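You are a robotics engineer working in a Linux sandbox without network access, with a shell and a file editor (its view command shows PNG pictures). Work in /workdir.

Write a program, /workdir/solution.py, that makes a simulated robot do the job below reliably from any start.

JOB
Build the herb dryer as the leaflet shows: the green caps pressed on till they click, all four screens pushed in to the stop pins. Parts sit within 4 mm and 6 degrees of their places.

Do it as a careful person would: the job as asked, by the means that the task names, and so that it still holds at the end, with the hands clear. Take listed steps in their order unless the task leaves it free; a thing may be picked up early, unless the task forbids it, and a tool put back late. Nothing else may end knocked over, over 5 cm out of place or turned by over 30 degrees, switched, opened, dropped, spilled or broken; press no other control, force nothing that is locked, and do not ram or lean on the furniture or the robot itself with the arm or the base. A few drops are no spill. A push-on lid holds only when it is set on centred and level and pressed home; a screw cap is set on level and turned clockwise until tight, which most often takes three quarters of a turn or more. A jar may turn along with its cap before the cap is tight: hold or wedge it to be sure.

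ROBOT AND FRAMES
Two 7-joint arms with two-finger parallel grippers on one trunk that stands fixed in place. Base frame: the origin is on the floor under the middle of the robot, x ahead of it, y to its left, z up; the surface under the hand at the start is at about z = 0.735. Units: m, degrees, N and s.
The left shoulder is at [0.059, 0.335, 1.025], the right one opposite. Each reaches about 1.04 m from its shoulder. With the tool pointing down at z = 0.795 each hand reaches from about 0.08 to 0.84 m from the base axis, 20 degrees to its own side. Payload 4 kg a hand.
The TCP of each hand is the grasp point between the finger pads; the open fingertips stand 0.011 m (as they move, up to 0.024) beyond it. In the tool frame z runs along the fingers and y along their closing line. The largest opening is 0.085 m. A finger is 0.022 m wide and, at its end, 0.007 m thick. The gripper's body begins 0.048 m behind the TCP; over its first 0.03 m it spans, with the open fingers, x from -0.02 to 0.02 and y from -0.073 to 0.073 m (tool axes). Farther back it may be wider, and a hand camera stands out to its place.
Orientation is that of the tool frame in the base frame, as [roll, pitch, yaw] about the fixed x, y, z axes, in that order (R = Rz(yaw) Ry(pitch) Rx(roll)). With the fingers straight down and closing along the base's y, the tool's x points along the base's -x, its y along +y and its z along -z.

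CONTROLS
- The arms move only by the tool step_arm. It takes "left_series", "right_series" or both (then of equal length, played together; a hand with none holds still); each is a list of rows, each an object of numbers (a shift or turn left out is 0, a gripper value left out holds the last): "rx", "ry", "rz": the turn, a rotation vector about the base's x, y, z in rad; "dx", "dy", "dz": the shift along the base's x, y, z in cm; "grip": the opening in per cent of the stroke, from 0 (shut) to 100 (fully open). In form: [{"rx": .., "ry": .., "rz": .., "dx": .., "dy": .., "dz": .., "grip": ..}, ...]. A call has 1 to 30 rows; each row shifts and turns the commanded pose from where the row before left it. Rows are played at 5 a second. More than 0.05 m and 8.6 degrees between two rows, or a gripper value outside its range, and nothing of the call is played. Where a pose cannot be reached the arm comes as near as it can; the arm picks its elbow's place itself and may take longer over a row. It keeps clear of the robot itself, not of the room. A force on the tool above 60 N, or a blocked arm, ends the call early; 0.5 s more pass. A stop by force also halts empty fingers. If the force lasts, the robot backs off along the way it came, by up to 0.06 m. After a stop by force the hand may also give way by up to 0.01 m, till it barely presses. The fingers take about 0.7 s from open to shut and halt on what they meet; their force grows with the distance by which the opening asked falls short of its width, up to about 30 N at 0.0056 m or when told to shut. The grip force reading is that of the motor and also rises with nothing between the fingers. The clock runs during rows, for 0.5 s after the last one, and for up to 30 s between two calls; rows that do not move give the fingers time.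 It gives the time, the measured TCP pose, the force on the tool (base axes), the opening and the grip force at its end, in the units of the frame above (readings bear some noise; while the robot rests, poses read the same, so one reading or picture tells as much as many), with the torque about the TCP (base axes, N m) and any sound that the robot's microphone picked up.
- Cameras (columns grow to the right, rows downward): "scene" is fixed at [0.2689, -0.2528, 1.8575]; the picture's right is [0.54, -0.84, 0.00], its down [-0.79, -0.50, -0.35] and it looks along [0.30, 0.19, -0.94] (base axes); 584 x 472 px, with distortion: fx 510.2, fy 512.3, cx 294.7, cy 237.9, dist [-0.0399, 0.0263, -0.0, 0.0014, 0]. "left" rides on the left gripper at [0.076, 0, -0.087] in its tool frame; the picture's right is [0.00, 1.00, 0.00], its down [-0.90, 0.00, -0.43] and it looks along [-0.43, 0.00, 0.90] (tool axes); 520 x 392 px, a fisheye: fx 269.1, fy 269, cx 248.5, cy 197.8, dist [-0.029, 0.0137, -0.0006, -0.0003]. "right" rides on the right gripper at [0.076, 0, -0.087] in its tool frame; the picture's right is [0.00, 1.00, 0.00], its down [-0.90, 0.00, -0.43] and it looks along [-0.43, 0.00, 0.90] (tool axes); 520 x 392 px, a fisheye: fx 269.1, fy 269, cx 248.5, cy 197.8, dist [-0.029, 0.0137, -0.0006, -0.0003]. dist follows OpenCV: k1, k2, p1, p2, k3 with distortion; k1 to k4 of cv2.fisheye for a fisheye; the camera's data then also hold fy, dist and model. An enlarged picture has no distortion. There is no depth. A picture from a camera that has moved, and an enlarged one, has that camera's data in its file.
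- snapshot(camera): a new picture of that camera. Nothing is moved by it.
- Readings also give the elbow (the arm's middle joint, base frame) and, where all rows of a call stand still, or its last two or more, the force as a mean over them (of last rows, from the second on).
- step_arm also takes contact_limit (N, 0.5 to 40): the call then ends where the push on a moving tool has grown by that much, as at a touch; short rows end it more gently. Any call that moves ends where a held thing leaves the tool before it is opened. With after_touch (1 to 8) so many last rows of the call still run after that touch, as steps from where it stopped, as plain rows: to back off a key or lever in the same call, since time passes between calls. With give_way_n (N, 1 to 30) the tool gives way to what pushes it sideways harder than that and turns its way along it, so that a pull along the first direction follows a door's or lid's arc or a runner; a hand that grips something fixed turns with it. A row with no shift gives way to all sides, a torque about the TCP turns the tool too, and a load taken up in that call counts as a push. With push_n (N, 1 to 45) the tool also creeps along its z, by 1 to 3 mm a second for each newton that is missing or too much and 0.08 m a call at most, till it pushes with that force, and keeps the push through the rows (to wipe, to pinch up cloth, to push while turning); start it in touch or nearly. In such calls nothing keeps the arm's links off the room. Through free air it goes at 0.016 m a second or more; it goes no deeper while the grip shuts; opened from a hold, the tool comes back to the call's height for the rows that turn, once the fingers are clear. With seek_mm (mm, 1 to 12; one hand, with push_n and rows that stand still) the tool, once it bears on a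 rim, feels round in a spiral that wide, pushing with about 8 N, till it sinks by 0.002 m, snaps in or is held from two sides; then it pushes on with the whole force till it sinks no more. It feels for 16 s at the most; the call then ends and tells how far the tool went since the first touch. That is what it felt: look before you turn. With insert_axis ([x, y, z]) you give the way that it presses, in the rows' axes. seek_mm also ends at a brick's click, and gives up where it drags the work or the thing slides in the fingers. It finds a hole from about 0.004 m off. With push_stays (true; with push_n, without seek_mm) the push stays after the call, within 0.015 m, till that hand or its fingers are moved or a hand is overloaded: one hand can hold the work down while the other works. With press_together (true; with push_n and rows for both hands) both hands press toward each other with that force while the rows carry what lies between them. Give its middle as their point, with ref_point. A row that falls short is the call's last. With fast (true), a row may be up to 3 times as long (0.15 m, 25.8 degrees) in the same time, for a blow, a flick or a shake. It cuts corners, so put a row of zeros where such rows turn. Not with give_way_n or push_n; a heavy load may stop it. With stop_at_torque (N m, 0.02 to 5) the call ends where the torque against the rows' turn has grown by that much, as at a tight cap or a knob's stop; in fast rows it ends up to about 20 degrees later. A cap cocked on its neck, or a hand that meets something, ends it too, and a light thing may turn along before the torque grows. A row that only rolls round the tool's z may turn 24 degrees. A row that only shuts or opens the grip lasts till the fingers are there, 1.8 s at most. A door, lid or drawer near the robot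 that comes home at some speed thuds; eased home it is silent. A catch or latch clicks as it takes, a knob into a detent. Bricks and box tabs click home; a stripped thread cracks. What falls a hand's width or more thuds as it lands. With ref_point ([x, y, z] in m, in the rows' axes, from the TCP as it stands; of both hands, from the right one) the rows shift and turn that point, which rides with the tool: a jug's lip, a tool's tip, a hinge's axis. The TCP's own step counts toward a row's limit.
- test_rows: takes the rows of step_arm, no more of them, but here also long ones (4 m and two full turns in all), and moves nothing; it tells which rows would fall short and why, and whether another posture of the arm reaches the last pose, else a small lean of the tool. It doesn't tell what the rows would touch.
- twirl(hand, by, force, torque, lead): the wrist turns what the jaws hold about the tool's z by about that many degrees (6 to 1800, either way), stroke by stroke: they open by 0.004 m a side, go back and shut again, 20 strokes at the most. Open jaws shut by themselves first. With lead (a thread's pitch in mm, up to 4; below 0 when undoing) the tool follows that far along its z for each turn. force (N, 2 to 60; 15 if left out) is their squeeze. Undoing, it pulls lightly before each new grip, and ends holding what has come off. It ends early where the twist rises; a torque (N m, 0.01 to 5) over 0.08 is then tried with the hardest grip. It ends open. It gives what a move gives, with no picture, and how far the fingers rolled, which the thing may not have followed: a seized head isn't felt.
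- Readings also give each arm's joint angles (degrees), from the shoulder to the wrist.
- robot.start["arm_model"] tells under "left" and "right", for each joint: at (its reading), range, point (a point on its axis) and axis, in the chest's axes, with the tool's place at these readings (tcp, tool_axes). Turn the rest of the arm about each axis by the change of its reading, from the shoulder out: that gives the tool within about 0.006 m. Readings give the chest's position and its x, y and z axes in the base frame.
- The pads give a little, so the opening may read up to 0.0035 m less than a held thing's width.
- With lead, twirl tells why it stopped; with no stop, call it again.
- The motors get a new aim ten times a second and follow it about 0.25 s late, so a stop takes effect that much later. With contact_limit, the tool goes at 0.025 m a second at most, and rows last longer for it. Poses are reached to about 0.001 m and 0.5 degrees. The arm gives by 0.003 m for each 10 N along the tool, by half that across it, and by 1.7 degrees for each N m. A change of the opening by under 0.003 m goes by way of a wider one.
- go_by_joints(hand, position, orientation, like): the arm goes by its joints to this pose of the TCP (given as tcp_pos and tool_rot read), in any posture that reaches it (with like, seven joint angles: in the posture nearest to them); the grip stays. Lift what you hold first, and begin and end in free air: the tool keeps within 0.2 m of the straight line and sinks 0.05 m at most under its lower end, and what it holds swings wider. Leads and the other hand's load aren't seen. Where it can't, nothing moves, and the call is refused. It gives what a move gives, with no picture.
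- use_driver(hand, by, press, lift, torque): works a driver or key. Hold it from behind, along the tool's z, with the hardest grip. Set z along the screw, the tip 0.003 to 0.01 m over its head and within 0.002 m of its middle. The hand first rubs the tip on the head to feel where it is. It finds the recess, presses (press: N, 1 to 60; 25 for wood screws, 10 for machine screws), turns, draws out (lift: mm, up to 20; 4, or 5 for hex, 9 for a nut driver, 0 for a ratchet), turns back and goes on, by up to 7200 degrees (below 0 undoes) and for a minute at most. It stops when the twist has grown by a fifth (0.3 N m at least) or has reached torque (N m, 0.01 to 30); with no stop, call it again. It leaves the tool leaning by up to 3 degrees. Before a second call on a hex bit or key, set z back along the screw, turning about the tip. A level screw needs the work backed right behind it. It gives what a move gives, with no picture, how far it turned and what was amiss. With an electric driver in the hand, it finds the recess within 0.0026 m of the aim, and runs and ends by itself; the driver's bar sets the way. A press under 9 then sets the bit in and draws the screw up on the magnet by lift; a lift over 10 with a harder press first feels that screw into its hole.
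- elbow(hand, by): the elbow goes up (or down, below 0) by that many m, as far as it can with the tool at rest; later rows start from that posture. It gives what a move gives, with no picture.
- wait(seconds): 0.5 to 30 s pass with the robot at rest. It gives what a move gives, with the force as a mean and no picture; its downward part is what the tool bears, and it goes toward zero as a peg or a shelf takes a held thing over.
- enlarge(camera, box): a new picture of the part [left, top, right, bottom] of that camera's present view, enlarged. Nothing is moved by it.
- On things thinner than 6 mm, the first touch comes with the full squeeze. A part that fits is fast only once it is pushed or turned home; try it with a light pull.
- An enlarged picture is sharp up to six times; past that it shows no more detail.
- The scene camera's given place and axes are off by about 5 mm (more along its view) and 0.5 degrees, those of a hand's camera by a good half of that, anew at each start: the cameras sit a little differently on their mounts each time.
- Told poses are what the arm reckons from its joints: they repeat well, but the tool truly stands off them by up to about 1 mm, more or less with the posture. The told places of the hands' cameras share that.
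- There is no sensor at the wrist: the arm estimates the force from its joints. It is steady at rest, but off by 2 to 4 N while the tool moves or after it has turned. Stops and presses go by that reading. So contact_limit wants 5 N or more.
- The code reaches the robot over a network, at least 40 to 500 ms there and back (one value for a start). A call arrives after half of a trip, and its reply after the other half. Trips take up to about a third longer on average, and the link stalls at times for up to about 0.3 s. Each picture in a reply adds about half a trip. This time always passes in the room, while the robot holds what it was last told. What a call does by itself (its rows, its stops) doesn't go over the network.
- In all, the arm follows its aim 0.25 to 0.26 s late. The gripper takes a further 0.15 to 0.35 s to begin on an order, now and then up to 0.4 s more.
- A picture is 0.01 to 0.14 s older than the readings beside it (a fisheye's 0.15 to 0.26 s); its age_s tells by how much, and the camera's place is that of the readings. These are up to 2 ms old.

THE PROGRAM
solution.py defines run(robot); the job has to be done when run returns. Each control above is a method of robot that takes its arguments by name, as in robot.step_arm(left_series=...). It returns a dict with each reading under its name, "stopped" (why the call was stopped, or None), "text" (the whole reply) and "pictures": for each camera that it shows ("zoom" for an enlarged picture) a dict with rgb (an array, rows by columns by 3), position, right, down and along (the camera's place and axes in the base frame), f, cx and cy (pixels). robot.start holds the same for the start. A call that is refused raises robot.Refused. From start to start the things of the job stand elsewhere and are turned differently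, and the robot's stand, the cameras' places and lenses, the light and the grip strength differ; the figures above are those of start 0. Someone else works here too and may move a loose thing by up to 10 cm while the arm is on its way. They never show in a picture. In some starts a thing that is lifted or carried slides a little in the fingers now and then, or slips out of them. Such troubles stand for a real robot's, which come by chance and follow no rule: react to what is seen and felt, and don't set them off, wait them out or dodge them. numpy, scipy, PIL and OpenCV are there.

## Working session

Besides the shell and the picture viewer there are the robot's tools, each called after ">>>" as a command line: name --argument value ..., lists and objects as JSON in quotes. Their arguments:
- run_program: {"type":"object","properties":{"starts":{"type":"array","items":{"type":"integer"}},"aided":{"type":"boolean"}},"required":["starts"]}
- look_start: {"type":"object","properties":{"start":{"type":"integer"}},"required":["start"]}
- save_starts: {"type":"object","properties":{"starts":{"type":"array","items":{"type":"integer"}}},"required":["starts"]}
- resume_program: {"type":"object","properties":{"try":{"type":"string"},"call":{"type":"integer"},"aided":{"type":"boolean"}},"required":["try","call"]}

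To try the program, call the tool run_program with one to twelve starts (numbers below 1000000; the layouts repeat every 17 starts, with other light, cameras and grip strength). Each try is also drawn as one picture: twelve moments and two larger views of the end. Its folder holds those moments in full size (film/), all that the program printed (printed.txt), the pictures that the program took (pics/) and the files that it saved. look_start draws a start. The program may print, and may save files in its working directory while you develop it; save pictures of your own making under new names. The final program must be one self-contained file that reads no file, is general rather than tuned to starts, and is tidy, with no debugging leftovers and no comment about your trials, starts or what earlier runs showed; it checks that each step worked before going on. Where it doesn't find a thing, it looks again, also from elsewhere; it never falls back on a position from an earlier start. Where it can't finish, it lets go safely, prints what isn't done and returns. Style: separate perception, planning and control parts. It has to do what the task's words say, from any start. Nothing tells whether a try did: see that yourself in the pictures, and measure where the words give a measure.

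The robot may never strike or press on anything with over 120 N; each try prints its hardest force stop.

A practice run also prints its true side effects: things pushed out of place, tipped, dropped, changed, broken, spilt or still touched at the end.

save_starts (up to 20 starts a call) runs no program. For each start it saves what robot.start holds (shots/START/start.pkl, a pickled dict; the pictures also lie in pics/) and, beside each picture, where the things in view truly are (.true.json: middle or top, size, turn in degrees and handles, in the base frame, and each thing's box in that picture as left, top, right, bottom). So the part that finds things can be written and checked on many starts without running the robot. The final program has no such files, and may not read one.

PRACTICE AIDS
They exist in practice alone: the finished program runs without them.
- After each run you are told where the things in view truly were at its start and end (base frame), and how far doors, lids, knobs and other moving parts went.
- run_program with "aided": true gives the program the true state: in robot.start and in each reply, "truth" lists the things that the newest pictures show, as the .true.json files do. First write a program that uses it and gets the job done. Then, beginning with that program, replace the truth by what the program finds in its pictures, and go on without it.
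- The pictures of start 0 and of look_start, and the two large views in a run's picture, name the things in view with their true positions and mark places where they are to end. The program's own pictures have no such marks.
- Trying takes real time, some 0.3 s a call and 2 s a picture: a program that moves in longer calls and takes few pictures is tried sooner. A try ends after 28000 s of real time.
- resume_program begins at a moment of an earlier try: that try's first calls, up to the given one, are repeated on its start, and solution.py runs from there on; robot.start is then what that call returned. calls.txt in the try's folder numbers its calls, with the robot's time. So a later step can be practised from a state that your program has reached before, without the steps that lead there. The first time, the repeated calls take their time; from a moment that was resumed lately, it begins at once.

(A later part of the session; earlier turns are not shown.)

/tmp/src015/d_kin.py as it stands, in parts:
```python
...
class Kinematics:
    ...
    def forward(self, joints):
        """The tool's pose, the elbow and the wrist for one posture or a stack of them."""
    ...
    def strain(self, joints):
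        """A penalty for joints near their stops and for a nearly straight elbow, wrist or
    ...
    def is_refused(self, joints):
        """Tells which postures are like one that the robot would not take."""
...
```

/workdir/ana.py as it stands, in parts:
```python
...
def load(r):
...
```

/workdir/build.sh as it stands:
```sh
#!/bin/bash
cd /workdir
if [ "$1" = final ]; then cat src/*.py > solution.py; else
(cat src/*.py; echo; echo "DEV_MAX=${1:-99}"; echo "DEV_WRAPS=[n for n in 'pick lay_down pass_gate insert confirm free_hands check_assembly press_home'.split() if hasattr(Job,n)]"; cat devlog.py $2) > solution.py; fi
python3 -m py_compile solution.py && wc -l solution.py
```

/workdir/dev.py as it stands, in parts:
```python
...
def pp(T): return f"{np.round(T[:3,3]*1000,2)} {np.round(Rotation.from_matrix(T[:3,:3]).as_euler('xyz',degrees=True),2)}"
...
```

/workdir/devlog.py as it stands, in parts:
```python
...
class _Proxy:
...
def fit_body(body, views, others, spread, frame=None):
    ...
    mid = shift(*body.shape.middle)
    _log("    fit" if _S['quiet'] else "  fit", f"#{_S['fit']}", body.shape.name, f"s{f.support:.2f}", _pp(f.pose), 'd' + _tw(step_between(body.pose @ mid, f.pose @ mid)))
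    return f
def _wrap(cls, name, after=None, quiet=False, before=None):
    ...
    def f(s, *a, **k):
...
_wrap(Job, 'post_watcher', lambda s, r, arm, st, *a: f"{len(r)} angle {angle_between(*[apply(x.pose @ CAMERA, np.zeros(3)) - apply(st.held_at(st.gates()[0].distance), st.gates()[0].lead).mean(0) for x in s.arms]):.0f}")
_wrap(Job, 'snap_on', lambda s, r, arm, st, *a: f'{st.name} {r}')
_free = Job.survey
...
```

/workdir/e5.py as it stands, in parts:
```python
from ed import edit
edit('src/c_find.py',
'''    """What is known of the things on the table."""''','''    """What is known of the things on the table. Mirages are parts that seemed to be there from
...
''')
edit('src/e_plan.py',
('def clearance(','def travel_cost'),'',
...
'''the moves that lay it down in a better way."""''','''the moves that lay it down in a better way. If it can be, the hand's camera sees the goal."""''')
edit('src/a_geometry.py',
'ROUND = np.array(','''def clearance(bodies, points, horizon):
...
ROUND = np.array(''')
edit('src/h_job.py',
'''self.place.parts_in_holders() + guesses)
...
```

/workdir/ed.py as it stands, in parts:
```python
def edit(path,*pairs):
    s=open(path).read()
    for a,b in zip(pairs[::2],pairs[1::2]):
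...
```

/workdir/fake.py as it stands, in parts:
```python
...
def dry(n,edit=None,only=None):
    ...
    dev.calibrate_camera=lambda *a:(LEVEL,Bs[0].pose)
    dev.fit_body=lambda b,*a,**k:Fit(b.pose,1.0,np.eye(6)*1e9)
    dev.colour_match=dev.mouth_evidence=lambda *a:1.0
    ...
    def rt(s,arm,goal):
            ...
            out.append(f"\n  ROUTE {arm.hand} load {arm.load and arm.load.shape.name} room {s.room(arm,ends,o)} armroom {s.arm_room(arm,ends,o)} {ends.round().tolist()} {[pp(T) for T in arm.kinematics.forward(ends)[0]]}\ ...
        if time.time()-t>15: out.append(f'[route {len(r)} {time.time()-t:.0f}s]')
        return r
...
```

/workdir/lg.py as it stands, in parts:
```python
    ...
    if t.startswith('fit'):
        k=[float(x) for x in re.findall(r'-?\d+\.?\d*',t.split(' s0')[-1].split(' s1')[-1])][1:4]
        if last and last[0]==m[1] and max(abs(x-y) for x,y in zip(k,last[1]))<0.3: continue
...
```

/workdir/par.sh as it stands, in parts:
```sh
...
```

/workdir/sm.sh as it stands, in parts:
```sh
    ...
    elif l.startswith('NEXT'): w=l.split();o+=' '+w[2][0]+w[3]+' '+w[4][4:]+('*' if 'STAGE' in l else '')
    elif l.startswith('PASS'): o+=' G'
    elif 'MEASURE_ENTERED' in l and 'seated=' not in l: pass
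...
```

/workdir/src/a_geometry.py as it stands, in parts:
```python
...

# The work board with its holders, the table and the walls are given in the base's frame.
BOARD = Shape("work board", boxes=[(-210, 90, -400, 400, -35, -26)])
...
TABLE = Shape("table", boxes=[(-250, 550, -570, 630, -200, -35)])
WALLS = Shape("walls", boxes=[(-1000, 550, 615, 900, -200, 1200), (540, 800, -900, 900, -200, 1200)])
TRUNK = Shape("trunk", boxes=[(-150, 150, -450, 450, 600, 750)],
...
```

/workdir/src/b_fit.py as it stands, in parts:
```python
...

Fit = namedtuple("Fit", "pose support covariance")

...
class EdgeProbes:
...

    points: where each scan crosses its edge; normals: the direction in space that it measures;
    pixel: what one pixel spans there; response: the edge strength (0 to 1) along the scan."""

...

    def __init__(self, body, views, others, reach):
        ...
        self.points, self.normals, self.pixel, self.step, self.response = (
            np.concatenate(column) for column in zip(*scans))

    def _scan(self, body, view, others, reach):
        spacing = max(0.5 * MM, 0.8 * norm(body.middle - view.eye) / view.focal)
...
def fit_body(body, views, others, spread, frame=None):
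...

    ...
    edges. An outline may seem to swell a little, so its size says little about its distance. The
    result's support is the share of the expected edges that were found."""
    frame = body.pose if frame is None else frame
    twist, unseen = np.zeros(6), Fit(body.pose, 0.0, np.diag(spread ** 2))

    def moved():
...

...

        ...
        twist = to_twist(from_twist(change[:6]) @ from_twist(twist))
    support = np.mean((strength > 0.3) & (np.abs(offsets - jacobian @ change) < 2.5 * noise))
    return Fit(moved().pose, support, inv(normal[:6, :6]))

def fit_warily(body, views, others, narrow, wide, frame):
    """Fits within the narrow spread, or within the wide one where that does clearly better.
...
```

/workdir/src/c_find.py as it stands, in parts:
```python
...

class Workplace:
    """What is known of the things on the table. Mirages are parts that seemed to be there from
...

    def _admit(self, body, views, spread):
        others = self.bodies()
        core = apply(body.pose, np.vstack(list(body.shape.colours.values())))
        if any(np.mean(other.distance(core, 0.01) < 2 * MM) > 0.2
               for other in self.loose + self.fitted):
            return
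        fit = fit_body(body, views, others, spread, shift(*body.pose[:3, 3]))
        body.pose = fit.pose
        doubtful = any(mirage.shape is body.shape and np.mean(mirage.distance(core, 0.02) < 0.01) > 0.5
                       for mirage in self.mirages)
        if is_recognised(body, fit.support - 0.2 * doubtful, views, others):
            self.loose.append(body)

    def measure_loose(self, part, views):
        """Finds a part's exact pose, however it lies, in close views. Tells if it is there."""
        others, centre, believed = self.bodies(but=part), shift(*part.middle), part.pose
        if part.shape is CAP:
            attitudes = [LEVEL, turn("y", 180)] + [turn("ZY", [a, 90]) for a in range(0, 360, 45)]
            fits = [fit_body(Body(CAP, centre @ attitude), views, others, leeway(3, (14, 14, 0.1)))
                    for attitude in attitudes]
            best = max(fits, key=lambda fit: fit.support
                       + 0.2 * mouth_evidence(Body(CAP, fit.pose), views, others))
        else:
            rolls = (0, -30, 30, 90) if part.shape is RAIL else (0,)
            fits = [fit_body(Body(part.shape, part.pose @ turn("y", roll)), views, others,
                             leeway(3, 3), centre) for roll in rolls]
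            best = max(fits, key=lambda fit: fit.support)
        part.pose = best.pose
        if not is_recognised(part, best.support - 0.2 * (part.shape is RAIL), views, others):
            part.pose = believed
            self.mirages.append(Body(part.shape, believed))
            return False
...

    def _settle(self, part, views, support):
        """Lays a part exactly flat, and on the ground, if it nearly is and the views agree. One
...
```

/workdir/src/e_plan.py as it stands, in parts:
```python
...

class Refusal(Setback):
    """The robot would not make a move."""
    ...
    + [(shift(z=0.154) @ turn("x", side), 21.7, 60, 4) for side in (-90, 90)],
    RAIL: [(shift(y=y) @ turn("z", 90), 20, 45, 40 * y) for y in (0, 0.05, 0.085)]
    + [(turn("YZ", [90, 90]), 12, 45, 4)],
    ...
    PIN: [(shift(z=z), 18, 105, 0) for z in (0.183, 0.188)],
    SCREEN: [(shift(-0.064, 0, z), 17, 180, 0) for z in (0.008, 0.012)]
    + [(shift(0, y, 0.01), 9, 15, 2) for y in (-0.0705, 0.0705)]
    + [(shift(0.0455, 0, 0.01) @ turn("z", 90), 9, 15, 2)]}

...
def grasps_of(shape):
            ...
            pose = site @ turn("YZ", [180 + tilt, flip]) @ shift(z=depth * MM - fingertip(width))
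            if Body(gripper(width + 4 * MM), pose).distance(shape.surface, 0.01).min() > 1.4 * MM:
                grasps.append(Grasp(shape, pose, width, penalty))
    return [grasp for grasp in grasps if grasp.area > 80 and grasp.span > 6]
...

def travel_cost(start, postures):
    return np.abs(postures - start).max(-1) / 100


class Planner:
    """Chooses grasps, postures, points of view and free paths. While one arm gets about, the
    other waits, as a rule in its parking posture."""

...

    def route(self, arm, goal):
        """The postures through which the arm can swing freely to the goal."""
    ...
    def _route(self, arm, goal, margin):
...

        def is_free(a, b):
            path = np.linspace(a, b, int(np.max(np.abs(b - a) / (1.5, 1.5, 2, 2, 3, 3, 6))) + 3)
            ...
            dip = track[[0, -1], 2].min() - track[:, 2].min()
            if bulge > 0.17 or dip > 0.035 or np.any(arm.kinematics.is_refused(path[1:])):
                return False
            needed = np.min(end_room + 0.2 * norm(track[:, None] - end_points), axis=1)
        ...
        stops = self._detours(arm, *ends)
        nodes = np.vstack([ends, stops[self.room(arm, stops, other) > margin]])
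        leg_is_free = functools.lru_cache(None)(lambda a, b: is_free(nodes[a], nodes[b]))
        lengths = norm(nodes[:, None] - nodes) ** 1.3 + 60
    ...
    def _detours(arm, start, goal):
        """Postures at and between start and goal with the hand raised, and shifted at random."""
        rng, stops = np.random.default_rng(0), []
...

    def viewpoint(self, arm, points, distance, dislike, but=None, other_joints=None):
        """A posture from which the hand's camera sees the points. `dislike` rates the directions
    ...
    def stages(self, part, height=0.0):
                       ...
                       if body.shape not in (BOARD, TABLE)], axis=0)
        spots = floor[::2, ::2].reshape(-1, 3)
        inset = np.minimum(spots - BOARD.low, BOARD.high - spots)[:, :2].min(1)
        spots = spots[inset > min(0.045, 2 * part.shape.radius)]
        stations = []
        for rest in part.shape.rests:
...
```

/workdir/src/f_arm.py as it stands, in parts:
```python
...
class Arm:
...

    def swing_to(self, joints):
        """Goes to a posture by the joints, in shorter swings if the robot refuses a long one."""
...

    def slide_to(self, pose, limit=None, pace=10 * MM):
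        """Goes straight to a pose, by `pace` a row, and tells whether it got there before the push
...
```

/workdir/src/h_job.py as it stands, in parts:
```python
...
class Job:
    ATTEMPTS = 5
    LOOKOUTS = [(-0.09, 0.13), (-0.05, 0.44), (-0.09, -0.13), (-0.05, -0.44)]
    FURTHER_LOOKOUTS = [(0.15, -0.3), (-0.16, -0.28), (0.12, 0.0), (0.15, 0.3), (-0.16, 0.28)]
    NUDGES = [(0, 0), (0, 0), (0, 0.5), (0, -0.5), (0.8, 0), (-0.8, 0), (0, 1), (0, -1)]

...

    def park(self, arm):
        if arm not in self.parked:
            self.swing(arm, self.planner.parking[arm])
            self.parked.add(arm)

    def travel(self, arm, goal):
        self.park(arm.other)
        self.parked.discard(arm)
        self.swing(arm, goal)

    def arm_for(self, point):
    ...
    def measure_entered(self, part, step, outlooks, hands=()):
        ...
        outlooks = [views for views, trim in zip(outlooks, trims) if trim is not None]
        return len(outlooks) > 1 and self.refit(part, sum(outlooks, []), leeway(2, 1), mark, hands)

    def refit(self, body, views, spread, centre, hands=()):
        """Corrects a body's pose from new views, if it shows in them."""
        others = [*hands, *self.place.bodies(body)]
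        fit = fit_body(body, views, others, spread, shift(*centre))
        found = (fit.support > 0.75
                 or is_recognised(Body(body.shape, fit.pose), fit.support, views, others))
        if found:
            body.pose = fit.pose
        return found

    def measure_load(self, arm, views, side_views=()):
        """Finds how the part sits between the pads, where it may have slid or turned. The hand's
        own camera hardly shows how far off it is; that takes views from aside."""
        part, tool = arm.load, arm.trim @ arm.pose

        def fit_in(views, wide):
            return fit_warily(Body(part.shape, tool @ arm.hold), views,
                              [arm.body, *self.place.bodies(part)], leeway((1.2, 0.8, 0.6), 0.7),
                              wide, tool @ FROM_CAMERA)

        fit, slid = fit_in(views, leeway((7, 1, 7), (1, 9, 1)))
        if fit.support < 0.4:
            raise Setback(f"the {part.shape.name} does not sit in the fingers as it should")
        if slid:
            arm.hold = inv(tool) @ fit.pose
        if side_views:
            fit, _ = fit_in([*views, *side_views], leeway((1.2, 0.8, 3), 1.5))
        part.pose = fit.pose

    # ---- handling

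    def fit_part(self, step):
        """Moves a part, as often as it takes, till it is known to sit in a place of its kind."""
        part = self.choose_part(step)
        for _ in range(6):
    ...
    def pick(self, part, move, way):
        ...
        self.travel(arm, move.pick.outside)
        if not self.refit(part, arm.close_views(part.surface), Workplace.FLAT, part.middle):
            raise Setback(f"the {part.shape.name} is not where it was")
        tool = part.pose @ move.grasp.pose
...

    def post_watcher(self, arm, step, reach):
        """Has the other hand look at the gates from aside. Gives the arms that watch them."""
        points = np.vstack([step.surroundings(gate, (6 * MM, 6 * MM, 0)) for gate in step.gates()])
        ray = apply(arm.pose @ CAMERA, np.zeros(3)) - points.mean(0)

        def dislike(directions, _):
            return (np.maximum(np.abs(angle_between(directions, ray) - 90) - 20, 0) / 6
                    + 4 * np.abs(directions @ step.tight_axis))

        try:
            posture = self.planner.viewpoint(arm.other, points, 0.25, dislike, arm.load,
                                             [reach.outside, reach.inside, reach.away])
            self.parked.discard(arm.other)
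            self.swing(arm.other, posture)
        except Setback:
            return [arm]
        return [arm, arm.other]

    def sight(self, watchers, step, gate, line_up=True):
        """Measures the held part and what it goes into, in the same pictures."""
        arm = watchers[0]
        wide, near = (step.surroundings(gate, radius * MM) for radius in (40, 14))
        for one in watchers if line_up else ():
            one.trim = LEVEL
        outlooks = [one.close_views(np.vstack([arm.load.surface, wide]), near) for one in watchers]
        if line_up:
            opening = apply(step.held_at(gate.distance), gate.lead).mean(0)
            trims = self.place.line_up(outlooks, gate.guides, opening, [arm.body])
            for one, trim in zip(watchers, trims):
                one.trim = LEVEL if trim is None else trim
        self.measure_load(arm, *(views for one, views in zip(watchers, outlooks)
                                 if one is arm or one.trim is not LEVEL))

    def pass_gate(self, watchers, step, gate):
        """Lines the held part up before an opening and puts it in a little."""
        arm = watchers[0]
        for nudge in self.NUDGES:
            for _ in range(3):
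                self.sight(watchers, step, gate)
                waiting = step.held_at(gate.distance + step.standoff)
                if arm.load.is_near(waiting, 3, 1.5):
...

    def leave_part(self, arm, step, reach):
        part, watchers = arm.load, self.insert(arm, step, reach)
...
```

```bash
cd /workdir && cp -r src /tmp/src_016 && cat > /tmp/e.py <<'EOF'
import sys;sys.path.insert(0,'/workdir')
from ed import edit
edit('src/a_geometry.py',
'# The work board with its holders, the table and the walls are given in the base\'s frame.',
'# The work board, its holders, the table and the walls with their shelves are in the base\'s frame.',
'WALLS = Shape("walls", boxes=[(-1000, 550, 615, 900, -200, 1200), (540, 800, -900, 900, -200, 1200)])',
'''WALLS = Shape("walls", boxes=[(-900, 550, 615, 900, -200, 1200), (540, 800, -900, 900, -200, 1200),
                              (205, 550, -900, 900, 700, 1200), (330, 550, -900, 900, 590, 700)])''')

edit('src/b_fit.py',
'"pose support covariance"','"pose support consensus covariance"',
'''    pixel: what one pixel spans there; response: the edge strength (0 to 1) along the scan."""''',
'''    pixel: what one pixel spans there; response: the edge strength (0 to 1) along the scan;
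    counts: how many scans each view has."""''',
'''            np.concatenate(column) for column in zip(*scans))
''','''            np.concatenate(column) for column in zip(*scans))
        self.counts = [len(scan[0]) for scan in scans]
''',
'''    result's support is the share of the expected edges that were found."""
    frame = body.pose if frame is None else frame
    twist, unseen = np.zeros(6), Fit(body.pose, 0.0, np.diag(spread ** 2))
''','''    result's support is the share of the expected edges that were found; in its consensus, each
    view counts alike."""
    frame = body.pose if frame is None else frame
    others = [other for other in others if other.shape not in (BOARD, TABLE)]
    twist, unseen = np.zeros(6), Fit(body.pose, 0.0, 0.0, np.diag(spread ** 2))
''',
('    support = np.mean((strength > 0.3)','def fit_warily'),
'''    found = (strength > 0.3) & (np.abs(offsets - jacobian @ change) < 2.5 * noise)
    weights = np.repeat(1 / np.maximum(probes.counts, 40), probes.counts)
    return Fit(moved().pose, found.mean(), np.average(found, weights=weights), inv(normal[:6, :6]))


''')
open('src/b_fit.py','a').write('''

def fit_from_aside(body, point, views, side_views, others):
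    """For a body that fits the views: finds in the side views how far off its point is."""
    ray = along(point, views[0].eye - point)
    guess = fit_body(body, side_views, others, leeway((0.4, 0.4, 3), 1.5), ray)
    return fit_body(Body(body.shape, guess.pose), views + side_views, others, leeway(0.5, 0.7), ray)


def is_exact(shape, fit):
    """Whether a fit from close by can be trusted. A cap looks much the same however it lies."""
    return fit.support > (0.7 if shape is CAP else 0.5)
''')

edit('src/c_find.py',
('    def _admit(','    def _settle('),
'''    def _admit(self, body, views, spread):
        others, parts = self.bodies(), self.loose + self.fitted
        if any(overlap(body, part, 2 * MM) > 0.2 for part in parts):
            return
        fit = fit_body(body, views, others, spread, shift(*body.pose[:3, 3]))
        body.pose = fit.pose
        doubtful = any(overlap(body, mirage, 10 * MM) > 0.5
                       for mirage in self.mirages if mirage.shape is body.shape)
        double = any(overlap(body, part, 5 * MM) > 0.5 for part in parts if part.shape is body.shape)
        if not double and is_recognised(body, fit.support - 0.2 * doubtful, views, others):
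            self.loose.append(body)

    def measure_loose(self, part, views):
        """Finds a part's exact pose, however it lies, in close views. Tells if it is there."""
        others, centre, believed = self.bodies(but=part), shift(*part.middle), part.pose
        if part.shape is CAP:
            best = fit_cap(part.middle, views, others)
        else:
            rolls = (0, -30, 30, 90) if part.shape is RAIL else (0,)
            fits = [fit_body(Body(part.shape, part.pose @ turn("y", roll)), views, others,
                             leeway(3, 3), centre) for roll in rolls]
            best = max(fits, key=lambda fit: fit.support)
        part.pose = best.pose
        if not is_recognised(part, best.support - 0.2 * (part.shape is RAIL), views, others):
            part.pose = believed
            self.mirages.append(Body(part.shape, believed))
            return False
        self._settle(part, views, best.support)
        return True

''',
'''class Workplace:''','''def fit_cap(middle, views, others):
    """Fits a cap that lies in any way: first its axis, then which end is its mouth."""
    attitudes = [LEVEL] + [turn("ZY", [yaw, tilt]) for tilt, turned in ((45, 360), (90, 180))
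                           for yaw in range(0, turned, turned // 6)]
    rough = sorted((fit_body(Body(CAP, shift(*middle) @ attitude), views, others,
                             leeway(3, (12, 12, 0.1))) for attitude in attitudes),
                   key=lambda fit: fit.support)
    fits = [fit_body(Body(CAP, fit.pose @ turn("y", flip)), views, others, leeway(1, (5, 5, 0.1)))
            for fit in rough[-2:] for flip in (0, 180)]
    return max(fits, key=lambda fit: fit.support
               + 0.3 * min(mouth_evidence(Body(CAP, fit.pose), views, others), 0))


def overlap(body, other, margin):
    """The share of a body's sample points that lie within the margin of another body."""
    core = apply(body.pose, np.vstack(list(body.shape.colours.values())))
    return np.mean(other.distance(core, 2 * margin) < margin)


class Workplace:''')

edit('src/e_plan.py',
'20, 45, 40 * y) for y in (0, 0.05, 0.085)]','20, 45, 40 * y) for y in (0, 0.02, 0.05, 0.085)]',
'''            if Body(gripper(width + 4 * MM), pose).distance(shape.surface, 0.01).min() > 1.4 * MM:
''','''            hands = [Body(gripper(width + 4 * MM), pose @ shift(z=-back * MM)) for back in (0, 8, 16)]
            if clearance(hands, shape.surface, 0.01).min() > 1.4 * MM:
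''',
('def travel_cost','class Planner'),
'''def travel_cost(start, postures):
    """Bending the wrist over to its other side takes a wide swing of the hand."""
    change, flipped = np.abs(postures - start), postures[..., 5] * start[5] < 0
    return change.max(-1) / 100 + flipped * change[..., 5] / 30


''',
('    def route(','        def is_free'),
'''    def footing(self, arm, postures):
        """For each posture, how far the load is inside the table's open edges, less a share of its
        height over the table."""
        if not arm.load:
            return np.ones(len(postures))
        tools = inv(self.place.top_of(self.place.table)) @ arm.kinematics.forward(postures)[0]
        x, y, z = apply(tools @ inv(arm.pose), [arm.load.middle])[:, 0].T
        return np.minimum(x - TABLE.low[0], y - TABLE.low[1]) - 0.3 * z

    def route(self, arm, goal):
        """The postures through which the arm can swing freely to the goal. If it can be, a load
        stays low and over the table."""
        footing = min(*self.footing(arm, np.array([arm.joints, goal])), 0.1)
        tries = [(1, 0.02), (0.6, 0.02)] + [(0.6, 0.06), (0.6, np.inf)] * bool(arm.load)
        for share, slack in tries:
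            if postures := self._route(arm, goal, share * self.MARGIN, footing - slack):
                return postures
        raise Blocked(f"the {arm.hand} arm has no free path")

    def _route(self, arm, goal, margin, footing):
        other, ends = [arm.other.joints], np.array([arm.joints, goal])
        end_room = self.room(arm, ends, other) - 2 * MM
        end_points = arm.kinematics.forward(ends)[0][:, :3, 3]

''',
'''            if bulge > 0.17 or dip > 0.035 or np.any(arm.kinematics.is_refused(path[1:])):
''','''            if (bulge > 0.17 or dip > 0.035 or self.footing(arm, path).min() < footing
                    or np.any(arm.kinematics.is_refused(path[1:]))):
''',
'''        nodes = np.vstack([ends, stops[self.room(arm, stops, other) > margin]])
''','''        usable = (self.room(arm, stops, other) > margin) & (self.footing(arm, stops) > footing)
        nodes = np.vstack([ends, stops[usable]])
''',
('''        """Postures at and between start''','    def viewpoint'),
'''        """Postures at and between start and goal with the hand raised, and shifted at random from
        the arc of the swing or from the straight line."""
        rng = np.random.default_rng(0)
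        share, lift, scatter = np.array(list(itertools.product(
            (0, 0, 0.17, 0.25, 0.33, 0.42, 0.5, 0.58, 0.67, 0.75, 0.83, 1, 1),
            (0.015, 0.03, 0.06, 0.1, 0.16, 0.24, 0.32), (0, 0.3, 0.6, 1, 1.3)))).T[..., None]
        shares = share + scatter * share * (1 - share) * rng.normal(size=(len(share), 7))
        straight = rng.random(share.shape) < 0.4
        stops = start + np.where(straight, share, shares) * (goal - start)

        def place(joints):
            return arm.kinematics.forward(joints)[0][..., :3, 3]

        line = place(start) + share * (place(goal) - place(start))
        moves = (straight * (line - place(stops))
                 + lift * (UP + scatter * rng.normal(size=line.shape) * (1, 1, 0.4)))
        for _ in range(4):
            track = place(stops[:, None] + np.eye(8, 7))
            stops = stops + (moves[:, None] / 4 @ np.linalg.pinv(track[:, :7] - track[:, 7:]))[:, 0]
        return stops[np.isfinite(arm.kinematics.strain(stops))]

''',
'''class Refusal(Setback):''','''class Blocked(Setback):
    """There is no free path."""


class Refusal(Setback):''',
'''        spots = floor[::2, ::2].reshape(-1, 3)
        inset = np.minimum(spots - BOARD.low, BOARD.high - spots)[:, :2].min(1)
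        spots = spots[inset > min(0.045, 2 * part.shape.radius)]
''','''        inset = np.minimum(floor - BOARD.low, BOARD.high - floor)[..., :2].min(-1)
        spots = floor[::2, ::2][inset[::2, ::2] > min(0.045, 2 * part.shape.radius)]
        if part.shape.twins is ROUND:
            room = np.minimum(room, inset)
''')

edit('src/f_arm.py',
('    def swing_to(','    def slide_to('),
'''    def _swing(self, joints):
        """Tells whether the arm got there. A late report of a lost load does not hold it up."""
        pose = self.kinematics.forward(joints)[0]
        for _ in range(2):
            if self._call("go_by_joints", hand=self.hand, position=pose[:3, 3].tolist(),
                          orientation=roll_pitch_yaw(pose).tolist(), like=joints.tolist()):
                self.aim, self.trim = (self.bias @ pose)[:3, 3], LEVEL
                return True
            if "left the tool" not in self.reply["stopped"]:
                break
        return False

    def swing_to(self, joints):
        """Goes to a posture by the joints, in shorter swings if the robot refuses a long one.
        If the arm meets something, it goes back and keeps off that place from then on."""
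        start, sweep = self.joints, np.abs(joints - self.joints).max()
        try:
            arrived = self._swing(joints)
        except Refusal:
            if sweep < 25:
                self.kinematics.refused.append((joints, 0.8 * sweep))
                raise
            self.swing_to((start + joints) / 2)
            self.swing_to(joints)
            return
        if not arrived:
            reason, gone = self.reply["stopped"], np.abs(self.joints - start).max()
            self.kinematics.refused.append((self.joints, min(0.8 * gone, 25)))
            self._swing(start)
            raise Setback(f"the {self.hand} arm was {reason}")

''')

edit('src/h_job.py',
'ATTEMPTS = 5','ATTEMPTS = 7',
'''    def park(self, arm):
        if arm not in self.parked:
            self.swing(arm, self.planner.parking[arm])
            self.parked.add(arm)
''','''    def park(self, arm):
        """Takes the arm out of the way; the other one first if that hems it in."""
        if arm not in self.parked:
            try:
                self.swing(arm, self.planner.parking[arm])
            except Blocked:
                for one in (arm.other, arm):
                    self.swing(one, self.planner.parking[one])
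            self.parked.add(arm)
''',
('    def refit(','    # ---- handling'),
'''    def refit(self, body, views, spread, centre, hands=()):
        """Corrects a body's pose from new views. Gives the fit, or None if they do not show it."""
        others = [*hands, *self.place.bodies(body)]
        fit = fit_body(body, views, others, spread, shift(*centre))
        if (fit.support > 0.75
                or is_recognised(Body(body.shape, fit.pose), fit.support, views, others)):
            body.pose = fit.pose
            return fit
        return None

    def measure_load(self, arm, views, side_views=(), lead=None):
        """Finds how the part sits between the pads, where it may have slid or turned. The hand's
        own camera hardly shows how far off its lead is; that takes views from aside."""
        part, tool = arm.load, arm.trim @ arm.pose
        others = [arm.body, *self.place.bodies(part)]

        def fit_in(views, wide):
            return fit_warily(Body(part.shape, tool @ arm.hold), views, others,
                              leeway((1.2, 0.8, 0.6), 0.7), wide, tool @ FROM_CAMERA)

        fit, slid = fit_in(views, leeway((7, 1, 7), (1, 9, 1)))
        if not is_exact(part.shape, fit):
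            raise Setback(f"the {part.shape.name} does not sit in the fingers as it should")
        part.pose = fit.pose
        if slid:
            arm.hold = inv(tool) @ fit.pose
        if side_views:
            fit, _ = fit_in(views + side_views, leeway((1.2, 0.8, 3), (1.5, 2, 1.5)))
            if fit.consensus < 0.88:
                other = fit_from_aside(part, apply(part.pose, lead), views, side_views, others)
                fit = other if other.consensus > fit.consensus + 0.04 else fit
            part.pose = fit.pose

''',
'''        return len(outlooks) > 1 and self.refit(part, sum(outlooks, []), leeway(2, 1), mark, hands)''',
'''        return len(outlooks) > 1 and bool(
            self.refit(part, sum(outlooks, []), leeway(2, 1), mark, hands))''',
'''        if not self.refit(part, arm.close_views(part.surface), Workplace.FLAT, part.middle):
''','''        fit = self.refit(part, arm.close_views(part.surface), Workplace.FLAT, part.middle)
        if not (fit and is_exact(part.shape, fit)):
''',
('    def post_watcher(','    def leave_part('),
'''    def post_watcher(self, arm, step, reach):
        """Has the other hand look down at the gates from aside; from a new place if it is watching
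        them already. Gives the arms that watch them."""
        points = np.vstack([step.surroundings(gate, (6 * MM, 6 * MM, 0)) for gate in step.gates()])
        own, former = ((one.pose @ CAMERA)[:3, 3] - points.mean(0) for one in (arm, arm.other))
        top, watching = points[np.argmax(points[:, 2])], arm.other not in self.parked

        def dislike(directions, tools):
            return (np.maximum(np.abs(angle_between(directions, own) - 90) - 20, 0) / 6
                    + np.maximum(angle_between((tools @ CAMERA)[:, :3, 3] - top, UP) - 75, 0) / 2
                    + watching * np.maximum(45 - angle_between(directions, former), 0) / 4
                    + 4 * np.abs(directions @ step.tight_axis))

        try:
            posture = self.planner.viewpoint(arm.other, points, 0.25, dislike, arm.load,
                                             [reach.outside, reach.inside, reach.away])
            self.parked.discard(arm.other)
            self.swing(arm.other, posture)
        except Setback:
            return [arm]
        return [arm, arm.other]

    def sight(self, watchers, step, gate, line_up=True):
        """Measures the held part and what it goes into, in the same pictures."""
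        arm = watchers[0]
        wide, near = (step.surroundings(gate, radius * MM) for radius in (40, 14))
        for one in watchers if line_up else ():
            one.trim = LEVEL
        outlooks = [one.close_views(np.vstack([arm.load.surface, wide]), near) for one in watchers]
        entering = step.held_at(gate.distance)
        opening = apply(entering, gate.lead).mean(0)
        if line_up:
            trims = self.place.line_up(outlooks, gate.guides, opening, [arm.body])
            for one, trim in zip(watchers, trims):
                one.trim = LEVEL if trim is None else trim
        self.measure_load(arm, *outlooks, lead=apply(inv(arm.load.nearest_twin(entering)), opening))

    def pass_gate(self, watchers, step, gate, nudge):
        """Lines the held part up before an opening and puts it in a little. Tells if it went in."""
        arm = watchers[0]
        for _ in range(3):
            self.sight(watchers, step, gate)
            waiting = step.held_at(gate.distance + step.standoff)
            if arm.load.is_near(waiting, 3, 1.5):
                break
            arm.feel_to(arm.tool_for(waiting))
        aside = shift(*np.array(nudge) * MM)
        arm.feel_to(arm.tool_for(aside @ step.held_at(gate.distance + 3 * MM)), pace=4 * MM)
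        before = arm.pose
        inside = aside @ step.held_at(gate.distance - step.probe)
        arm.feel_to(arm.tool_for(inside), pace=step.probe / 5)
        self.sight(watchers, step, gate, line_up=False)
        if step.distance_left(arm.load, gate) < gate.distance - 0.55 * step.probe:
            return True
        arm.slide_to(shift(*(step.standoff - 3 * MM) * step.direction) @ before, pace=4 * MM)
        return False

    def insert(self, arm, step, reach):
        """Takes the held part through its gates to the seat. Gives the arms that watch it."""
        start = arm.pose
        try:
            watchers = self.post_watcher(arm, step, reach)
            ahead = [gate for gate in step.gates()
                     if step.distance_left(arm.load, gate) > gate.distance - 3 * MM]
            for number, gate in enumerate(ahead):
                if number:
                    arm.feel_to(arm.tool_for(step.held_at(gate.distance + step.standoff)), 5 * MM)
                for misses, nudge in enumerate(self.NUDGES):
                    if misses in (2, 5):
                        watchers = self.post_watcher(arm, step, reach)
                    if self.pass_gate(watchers, step, gate, nudge):
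                        break
                else:
                    raise Setback(f"the {step.shape.name} does not go in")
            arm.feel_to(arm.tool_for(step.held_at(4 * MM)), pace=4 * MM)
            arm.feel_to(arm.tool_for(step.held_at(-step.push)), pace=MM)
        except Setback:
            back = (start[:3, 3] - arm.pose[:3, 3]) @ step.direction
            arm.feel_to(shift(*back * step.direction) @ arm.pose, limit=15)
            raise
        return watchers

''',
'NUDGES = [(0, 0), (0, 0), (0, 0.5), (0, -0.5), (0.8, 0), (-0.8, 0), (0, 1), (0, -1)]',
'NUDGES = [(0, 0)] * 3 + [(0, 0.6), (0, -0.6), (0, 0), (1, 0), (-1, 0), (0, 1.2), (0, -1.2)]')
edit('fake.py','Fit(b.pose,1.0,np.eye(6)*1e9)','Fit(b.pose,1.0,1.0,np.eye(6)*1e9)',
'''        if time.time()-t>15: out''','''        path=np.vstack([np.linspace(a,b,20) for a,b in zip([arm.joints]+r,r)]);f=s.footing(arm,path);z=arm.kinematics.forward(path)[0][:,2,3].max()
        if f.min()<min(f[0],f[-1],0.1)-0.021: out.append(f'[foot {f.min()*100:.0f}]')
        if z>1.33: out.append(f'[z{z:.2f}{"L" if arm.load else ""}]')
        if time.time()-t>15: out''')
edit('devlog.py',"_wrap(Job, 'snap_on'","_wrap(Job, 'pass_gate', lambda s, r, *a: r)\n_wrap(Job, 'snap_on'",'''f"s{f.support:.2f}",''','''f"s{f.support:.2f}" + (f"c{f.consensus * 100:.0f}" if len(views) > 1 else ''),''')
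edit('build.sh','lay_down pass_gate','lay_down')
edit('sm.sh',"elif l.startswith('PASS'): o+=' G'","elif l.startswith('PASS'): o+=' G' if 'True' in l else ' miss' if 'False' in l else ''")
edit('lg.py',"t.split(' s0')[-1].split(' s1')[-1])][1:4]","t.split('(',1)[-1])][:3]")
EOF
python3 /tmp/e.py && python3 - <<'EOF'
from dev import *
for s in KIT: print(s.name,len(grasps_of(s)))
for g in grasps_of(SCREEN):
    if abs(g.pose[1,3])<0.01 and g.pose[0,3]<0 and g.pose[1,1]<0: print(pp(g.pose),g.area,round(g.span),g.sight,round(clearance([Body(gripper(g.width+4*MM),g.pose@shift(z=-b*MM)) for b in range(0,20,2)],SCREEN.surface,0.01).min()*1000,1))
EOF
```

```text
side frame 112
stop pin 103
screen 308
top rail 367
green cap 190
[-67.63  -0.    -5.56] [  0. -15. 180.] 329 23 0.0 1.6
[-68.54  -0.    -8.94] [  0. -15. 180.] 292 21 0.0 1.8
[-69.11  -0.   -11.07] [  0. -15. 180.] 247 19 0.0 2.0
[-69.76  -0.   -13.48] [  0. -15. 180.] 195 18 0.0 2.0
[-70.48  -0.   -16.19] [  0. -15. 180.] 136 17 0.0 2.0
[-72.77   0.    -7.19] [  0. -30. 180.] 282 22 0.0 2.0
[-73.87   0.    -9.1 ] [  0. -30. 180.] 244 21 0.0 2.0
[-75.12   0.   -11.26] [  0. -30. 180.] 191 19 0.0 2.0
[-76.52   0.   -13.69] [  0. -30. 180.] 134 18 0.0 2.0
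[-76.4  -0.   -4.4] [  0. -45. 180.] 282 23 0.0 1.8
[-77.96  -0.    -5.96] [  0. -45. 180.] 240 21 0.0 2.0
[-79.73  -0.    -7.73] [  0. -45. 180.] 192 19 0.0 2.0
[-81.71  -0.    -9.71] [  0. -45. 180.] 129 17 0.0 2.0
[-79.19   0.    -0.77] [  0. -60. 180.] 272 23 1.0 2.0
[-81.1    0.    -1.87] [  0. -60. 180.] 236 21 1.0 2.0
[-83.26   0.    -3.12] [  0. -60. 180.] 191 19 1.0 2.0
[-85.69   0.    -4.52] [  0. -60. 180.] 141 17 1.0 2.0
[-77.56   0.     4.37] [  0. -75. 180.] 327 25 1.0 1.6
[-80.94   0.     3.46] [  0. -75. 180.] 268 22 1.0 2.0
[-83.07   0.     2.89] [  0. -75. 180.] 232 21 1.0 2.0
[-85.48   0.     2.24] [  0. -75. 180.] 190 19 1.0 2.0
[-88.19   0.     1.52] [  0. -75. 180.] 144 17 1.0 2.0
[-91.38   0.     0.66] [  0. -75. 180.] 88 15 1.0 2.0
[-78.04   0.     8.  ] [180. -90.   0.] 305 23 1.0 2.0
[-81.54   0.     8.  ] [180. -90.   0.] 245 20 1.0 2.0
[-83.74   0.     8.  ] [180. -90.   0.] 212 19 1.0 2.0
[-86.24   0.     8.  ] [180. -90.   0.] 180 17 1.0 2.0
[-89.04   0.     8.  ] [180. -90.   0.] 135 16 1.0 2.0
[-92.34   0.     8.  ] [180. -90.   0.] 91 14 1.0 2.0
[-77.56   0.    11.63] [180. -75.   0.] 327 25 1.0 1.6
[-80.94   0.    12.54] [180. -75.   0.] 268 22 1.0 2.0
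[-83.07   0.    13.11] [180. -75.   0.] 232 21 1.0 2.0
[-85.48   0.    13.76] [180. -75.   0.] 190 19 1.0 2.0
[-88.19   0.    14.48] [180. -75.   0.] 144 17 1.0 2.0
[-91.38   0.    15.34] [180. -75.   0.] 88 15 1.0 2.0
[-79.19   0.    16.77] [180. -60.   0.] 272 23 1.0 2.0
[-81.1    0.    17.87] [180. -60.   0.] 236 21 1.0 2.0
[-83.26   0.    19.12] [180. -60.   0.] 191 19 1.0 2.0
[-85.69   0.    20.52] [180. -60.   0.] 141 17 1.0 2.0
[-76.4   0.   20.4] [180. -45.   0.] 282 23 1.0 1.8
[-77.96   0.    21.96] [180. -45.   0.] 240 21 1.0 2.0
[-79.73   0.    23.73] [180. -45.   0.] 192 19 1.0 2.0
[-81.71   0.    25.71] [180. -45.   0.] 129 17 1.0 2.0
[-72.77   0.    23.19] [180. -30.   0.] 282 22 1.0 2.0
[-73.87   0.    25.1 ] [180. -30.   0.] 244 21 1.0 2.0
[-75.12   0.    27.26] [180. -30.   0.] 191 19 1.0 2.0
[-76.52   0.    29.69] [180. -30.   0.] 134 18 1.0 2.0
[-67.63  -0.    21.56] [180. -15.   0.] 329 23 1.0 1.6
[-68.54  -0.    24.94] [180. -15.   0.] 292 21 1.0 1.8
[-69.11  -0.    27.07] [180. -15.   0.] 247 19 1.0 2.0
[-69.76  -0.    29.48] [180. -15.   0.] 195 18 1.0 2.0
[-70.48  -0.    32.19] [180. -15.   0.] 136 17 1.0 2.0
[-64.     0.    22.04] [180.   0.   0.] 320 22 0.5 2.0
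[-64.     0.    25.54] [180.   0.   0.] 280 19 0.5 2.0
[-64.     0.    27.74] [180.   0.   0.] 240 18 0.5 2.0
[-64.     0.    30.24] [180.   0.   0.] 200 17 0.5 2.0
[-64.     0.    33.04] [180.   0.   0.] 140 16 0.5 2.0
[-64.     0.    -6.04] [  0.   0. 180.] 320 22 0.0 2.0
[-64.     0.    -9.54] [  0.   0. 180.] 280 19 0.0 2.0
[-64.     0.   -11.74] [  0.   0. 180.] 240 18 0.0 2.0
[-64.     0.   -14.24] [  0.   0. 180.] 200 17 0.0 2.0
[-64.     0.   -17.04] [  0.   0. 180.] 140 16 0.0 2.0
[-67.63  -0.    -1.56] [  0. -15. 180.] 317 25 0.0 1.5
[-68.54  -0.    -4.94] [  0. -15. 180.] 317 24 0.0 1.9
[-69.11  -0.    -7.07] [  0. -15. 180.] 304 22 0.0 2.0
[-69.76  -0.    -9.48] [  0. -15. 180.] 268 21 0.0 2.0
[-70.48  -0.   -12.19] [  0. -15. 180.] 209 19 0.0 2.0
[-71.34  -0.   -15.38] [  0. -15. 180.] 142 17 0.0 2.0
[-72.77   0.    -3.19] [  0. -30. 180.] 302 25 0.0 1.8
[-73.87   0.    -5.1 ] [  0. -30. 180.] 282 23 0.0 2.0
[-75.12   0.    -7.26] [  0. -30. 180.] 249 21 0.0 2.0
[-76.52   0.    -9.69] [  0. -30. 180.] 199 19 0.0 2.0
[-78.17   0.   -12.55] [  0. -30. 180.] 133 17 0.0 2.0
[-76.4  -0.   -0.4] [  0. -45. 180.] 285 25 0.0 2.0
[-77.96  -0.    -1.96] [  0. -45. 180.] 253 23 0.0 2.0
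[-79.73  -0.    -3.73] [  0. -45. 180.] 234 21 0.0 2.0
[-81.71  -0.    -5.71] [  0. -45. 180.] 186 19 0.0 2.0
[-84.04  -0.    -8.04] [  0. -45. 180.] 129 17 0.0 2.0
[-76.16   0.     4.98] [  0. -60. 180.] 311 26 1.0 1.6
[-79.19   0.     3.23] [  0. -60. 180.] 273 24 1.0 2.0
[-81.1    0.     2.13] [  0. -60. 180.] 248 23 1.0 2.0
[-83.26   0.     0.88] [  0. -60. 180.] 213 21 1.0 2.0
[-85.69   0.    -0.52] [  0. -60. 180.] 173 19 1.0 2.0
[-88.55   0.    -2.17] [  0. -60. 180.] 117 17 1.0 2.0
[-77.56   0.     8.37] [  0. -75. 180.] 304 24 1.0 2.0
[-80.94   0.     7.46] [  0. -75. 180.] 261 21 1.0 2.0
[-83.07   0.     6.89] [  0. -75. 180.] 231 20 1.0 2.0
[-85.48   0.     6.24] [  0. -75. 180.] 197 18 1.0 2.0
[-88.19   0.     5.52] [  0. -75. 180.] 156 16 1.0 2.0
[-91.38   0.     4.66] [  0. -75. 180.] 105 15 1.0 2.0
[-78.04   0.    12.  ] [180. -90.   0.] 282 20 1.0 2.0
[-81.54   0.    12.  ] [180. -90.   0.] 224 17 1.0 2.0
[-83.74   0.    12.  ] [180. -90.   0.] 200 16 1.0 2.0
[-86.24   0.    12.  ] [180. -90.   0.] 170 14 1.0 2.0
[-89.04   0.    12.  ] [180. -90.   0.] 126 13 1.0 2.0
[-92.34   0.    12.  ] [180. -90.   0.] 87 11 1.0 2.0
[-77.56   0.    15.63] [180. -75.   0.] 282 23 1.0 2.0
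[-80.94   0.    16.54] [180. -75.   0.] 223 19 1.0 2.0
[-83.07   0.    17.11] [180. -75.   0.] 189 17 1.0 2.0
[-85.48   0.    17.76] [180. -75.   0.] 149 14 1.0 2.0
[-88.19   0.    18.48] [180. -75.   0.] 108 13 1.0 2.0
[-79.19   0.    20.77] [180. -60.   0.] 215 20 1.0 2.0
[-81.1    0.    21.87] [180. -60.   0.] 176 18 1.0 2.0
[-83.26   0.    23.12] [180. -60.   0.] 134 15 1.0 2.0
[-85.69   0.    24.52] [180. -60.   0.] 91 12 1.0 2.0
[-76.4   0.   24.4] [180. -45.   0.] 216 21 1.0 1.9
[-77.96   0.    25.96] [180. -45.   0.] 168 19 1.0 2.0
[-79.73   0.    27.73] [180. -45.   0.] 117 14 1.0 2.0
[-72.77   0.    27.19] [180. -30.   0.] 216 20 1.0 1.9
[-73.87   0.    29.1 ] [180. -30.   0.] 169 18 1.0 2.0
[-75.12   0.    31.26] [180. -30.   0.] 118 16 1.0 2.0
[-68.54  -0.    28.94] [180. -15.   0.] 217 19 1.0 2.0
[-69.11  -0.    31.07] [180. -15.   0.] 171 18 1.0 2.0
[-69.76  -0.    33.48] [180. -15.   0.] 118 17 1.0 2.0
[-64.     0.    26.04] [180.   0.   0.] 280 19 0.5 2.0
[-64.     0.    29.54] [180.   0.   0.] 200 17 0.5 2.0
[-64.     0.    31.74] [180.   0.   0.] 160 17 0.5 2.0
[-64.     0.    34.24] [180.   0.   0.] 120 16 0.5 2.0
[-60.37  -0.    25.56] [180.  15.   0.] 282 21 0.5 1.5
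[-59.46  -0.    28.94] [180.  15.   0.] 217 19 0.5 1.5
[-58.89  -0.    31.07] [180.  15.   0.] 175 18 0.5 1.5
[-58.24  -0.    33.48] [180.  15.   0.] 125 17 0.5 1.5
[-64.     0.    -2.04] [  0.   0. 180.] 320 22 0.0 2.0
[-64.     0.    -5.54] [  0.   0. 180.] 307 23 0.0 2.0
[-64.     0.    -7.74] [  0.   0. 180.] 320 21 0.0 2.0
[-64.     0.   -10.24] [  0.   0. 180.] 280 19 0.0 2.0
[-64.     0.   -13.04] [  0.   0. 180.] 220 18 0.0 2.0
[-64.     0.   -16.34] [  0.   0. 180.] 160 17 0.0 2.0<sys>:0: UserWarning: Gimbal lock detected. Setting third angle to zero since it is not possible to uniquely determine all angles.
```

```bash
cd /workdir && python3 - <<'EOF'
from ed import edit
edit('src/e_plan.py',
'''            hands = [Body(gripper(width + 4 * MM), pose @ shift(z=-back * MM)) for back in (0, 8, 16)]
''','''            hands = [Body(gripper(width + 4 * MM), pose @ shift(aside * MM, 0, -back * MM))
                     for aside in (-1.5, 1.5) for back in (0, 8)]
''',
'''[(shift(-0.064, 0, z), 17, 180, 0) for z in (0.008, 0.012)]
''','''[(shift(-0.064, 0, z), 17, 180, 0) for z in (0.008, 0.012)]
    + [(shift(-0.067, 0, 0.01), 17, 15, 0.5)]
''')
from dev import *
for s in KIT: print(s.name,len(grasps_of(s)))
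print([(round(float(roll_pitch_yaw(g.pose)[1])),int(g.area)) for g in grasps_of(SCREEN) if abs(g.pose[1,3])<0.01 and g.pose[0,3]<0 and g.pose[1,1]<0 and g.pose[2,2]<-0.6])
EOF
time ./par.sh fake.py 3 8 2>&1 | cut -c1-1500
```

```text
side frame 112
stop pin 103
screen 296
top rail 366
green cap 190
[(-45, 282), (-45, 240), (-45, 192), (-45, 129), (-30, 191), (-30, 134), (-15, 247), (-15, 195), (-15, 136), (0, 320), (0, 280), (0, 240), (0, 200), (0, 140), (-45, 168), (-45, 117), (-30, 216), (-30, 169), (-30, 118), (-15, 118), (0, 280), (0, 200), (0, 160), (0, 120), (-15, 276), (-15, 215), (-15, 173), (-15, 126), (0, 272), (0, 204), (0, 170), (0, 136), (0, 85), (15, 273), (15, 230), (15, 195), (15, 151), (15, 102)]
Still running in the background as job /tmp/bash_jobs.1000/57ec04167eca (pid 5751).
```

```bash
tail -n +7 /tmp/bash_jobs.1000/57ec04167eca/stdout; cat /tmp/bash_jobs.1000/57ec04167eca/stderr
```

```text
8 clock 697 pics 144 swings 153 cpu 498 fra:r1>0,26,c5|81 fra:l15v>15v,29,c5|77 rai:r0>0,17,c7|67 rai:r0>0,17,c10|78 cap:r15v>15v,12,c10|72h0.5 cap:r15v>15v,12,c9(14s)|69h0.8 cap:r15>0,16,c4*(16s) 
  ROUTE right load green cap room [0.036 0.025] armroom [0.06 0.06] [[-22.0, 52.0, -0.0, 73.0, 5.0, 70.0, 105.0], [27.0, 35.0, -18.0, 110.0, 16.0, 38.0, 95.0]] ['[ 527.72 -547.5   810.42] [-165.   -0.   85.]', '[380.98 -64.02 815.67] [180.   0. 150.]']
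 right cap of the front rail: the right arm has no free path 
  ROUTE right load green cap room [0.036 0.023] armroom [0.06 0.06] [[-22.0, 52.0, -0.0, 73.0, 5.0, 70.0, 105.0], [27.0, 35.0, -18.0, 110.0, 16.0, 38.0, 125.0]] ['[ 527.72 -547.5   810.42] [-165.   -0.   85.]', '[380.98 -64.02 815.67] [-180.    0. -180.]']
 right cap of the front rail: the right arm has no free path 
  ROUTE right load green cap room [0.036 0.023] armroom [0.06 0.06] [[-22.0, 52.0, -0.0, 73.0, 5.0, 70.0, 105.0], [27.0, 35.0, -18.0, 110.0, 16.0, 38.0, 125.0]] ['[ 527.72 -547.5   810.42] [-165.   -0.   85.]', '[380.98 -64.02 815.67] [-180.    0. -180.]']
 While standing clear: the right arm has no free path
3 clock 1803 pics 302 swings 398 cpu 655 fra:r15v>15v,29,c4|100 fra:l1>0,26,c5|79 rai:r15v>15v,17,c6|52 rai:r15v>15v,17,c5|52 cap:r0>0,11,c7|34 cap:l15v>15v,12,c8(6s)|82 cap:r0>0,12,c6|34 cap:l15v>15v,12,c8|95 pin:r15v>15v,9,c9(7s)|70 pin:l15v>15v,9,c10(24s)|64 scr:l30v>30v,18,c12 
  ROUTE left load screen room [0.0355 0.0095] armroom [0.06   0.0554] [[30.0, 31.0, -17.0, 135.0, 105.0, 30.0, 36.0], [71.0, 41.0, -16.0, 111.0, 63.0, 46.0, 45.0]] ['[426.13 131.   818.1 ] [-180.   30. -180.]', '[269.13 -84.01 808.6 ] [180.  30. 180.]']
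 screen 1: the left arm has no free path scr:l30v>30v,18,c12 [foot 4] [route 3 67s]|79 scr:r15^>15^,17,c11|85h0.5 scr:r0>0,18,c7*(37s) [route 3 34s] scr:l30v>30v,18,c7 [foot 3] [route 2 48s]|79 scr:l30^>30^,18,c9 [route 6 35s]|81 The herb dryer is built.

real	10m55.073s
user	17m43.993s
sys	0m8.715s
```

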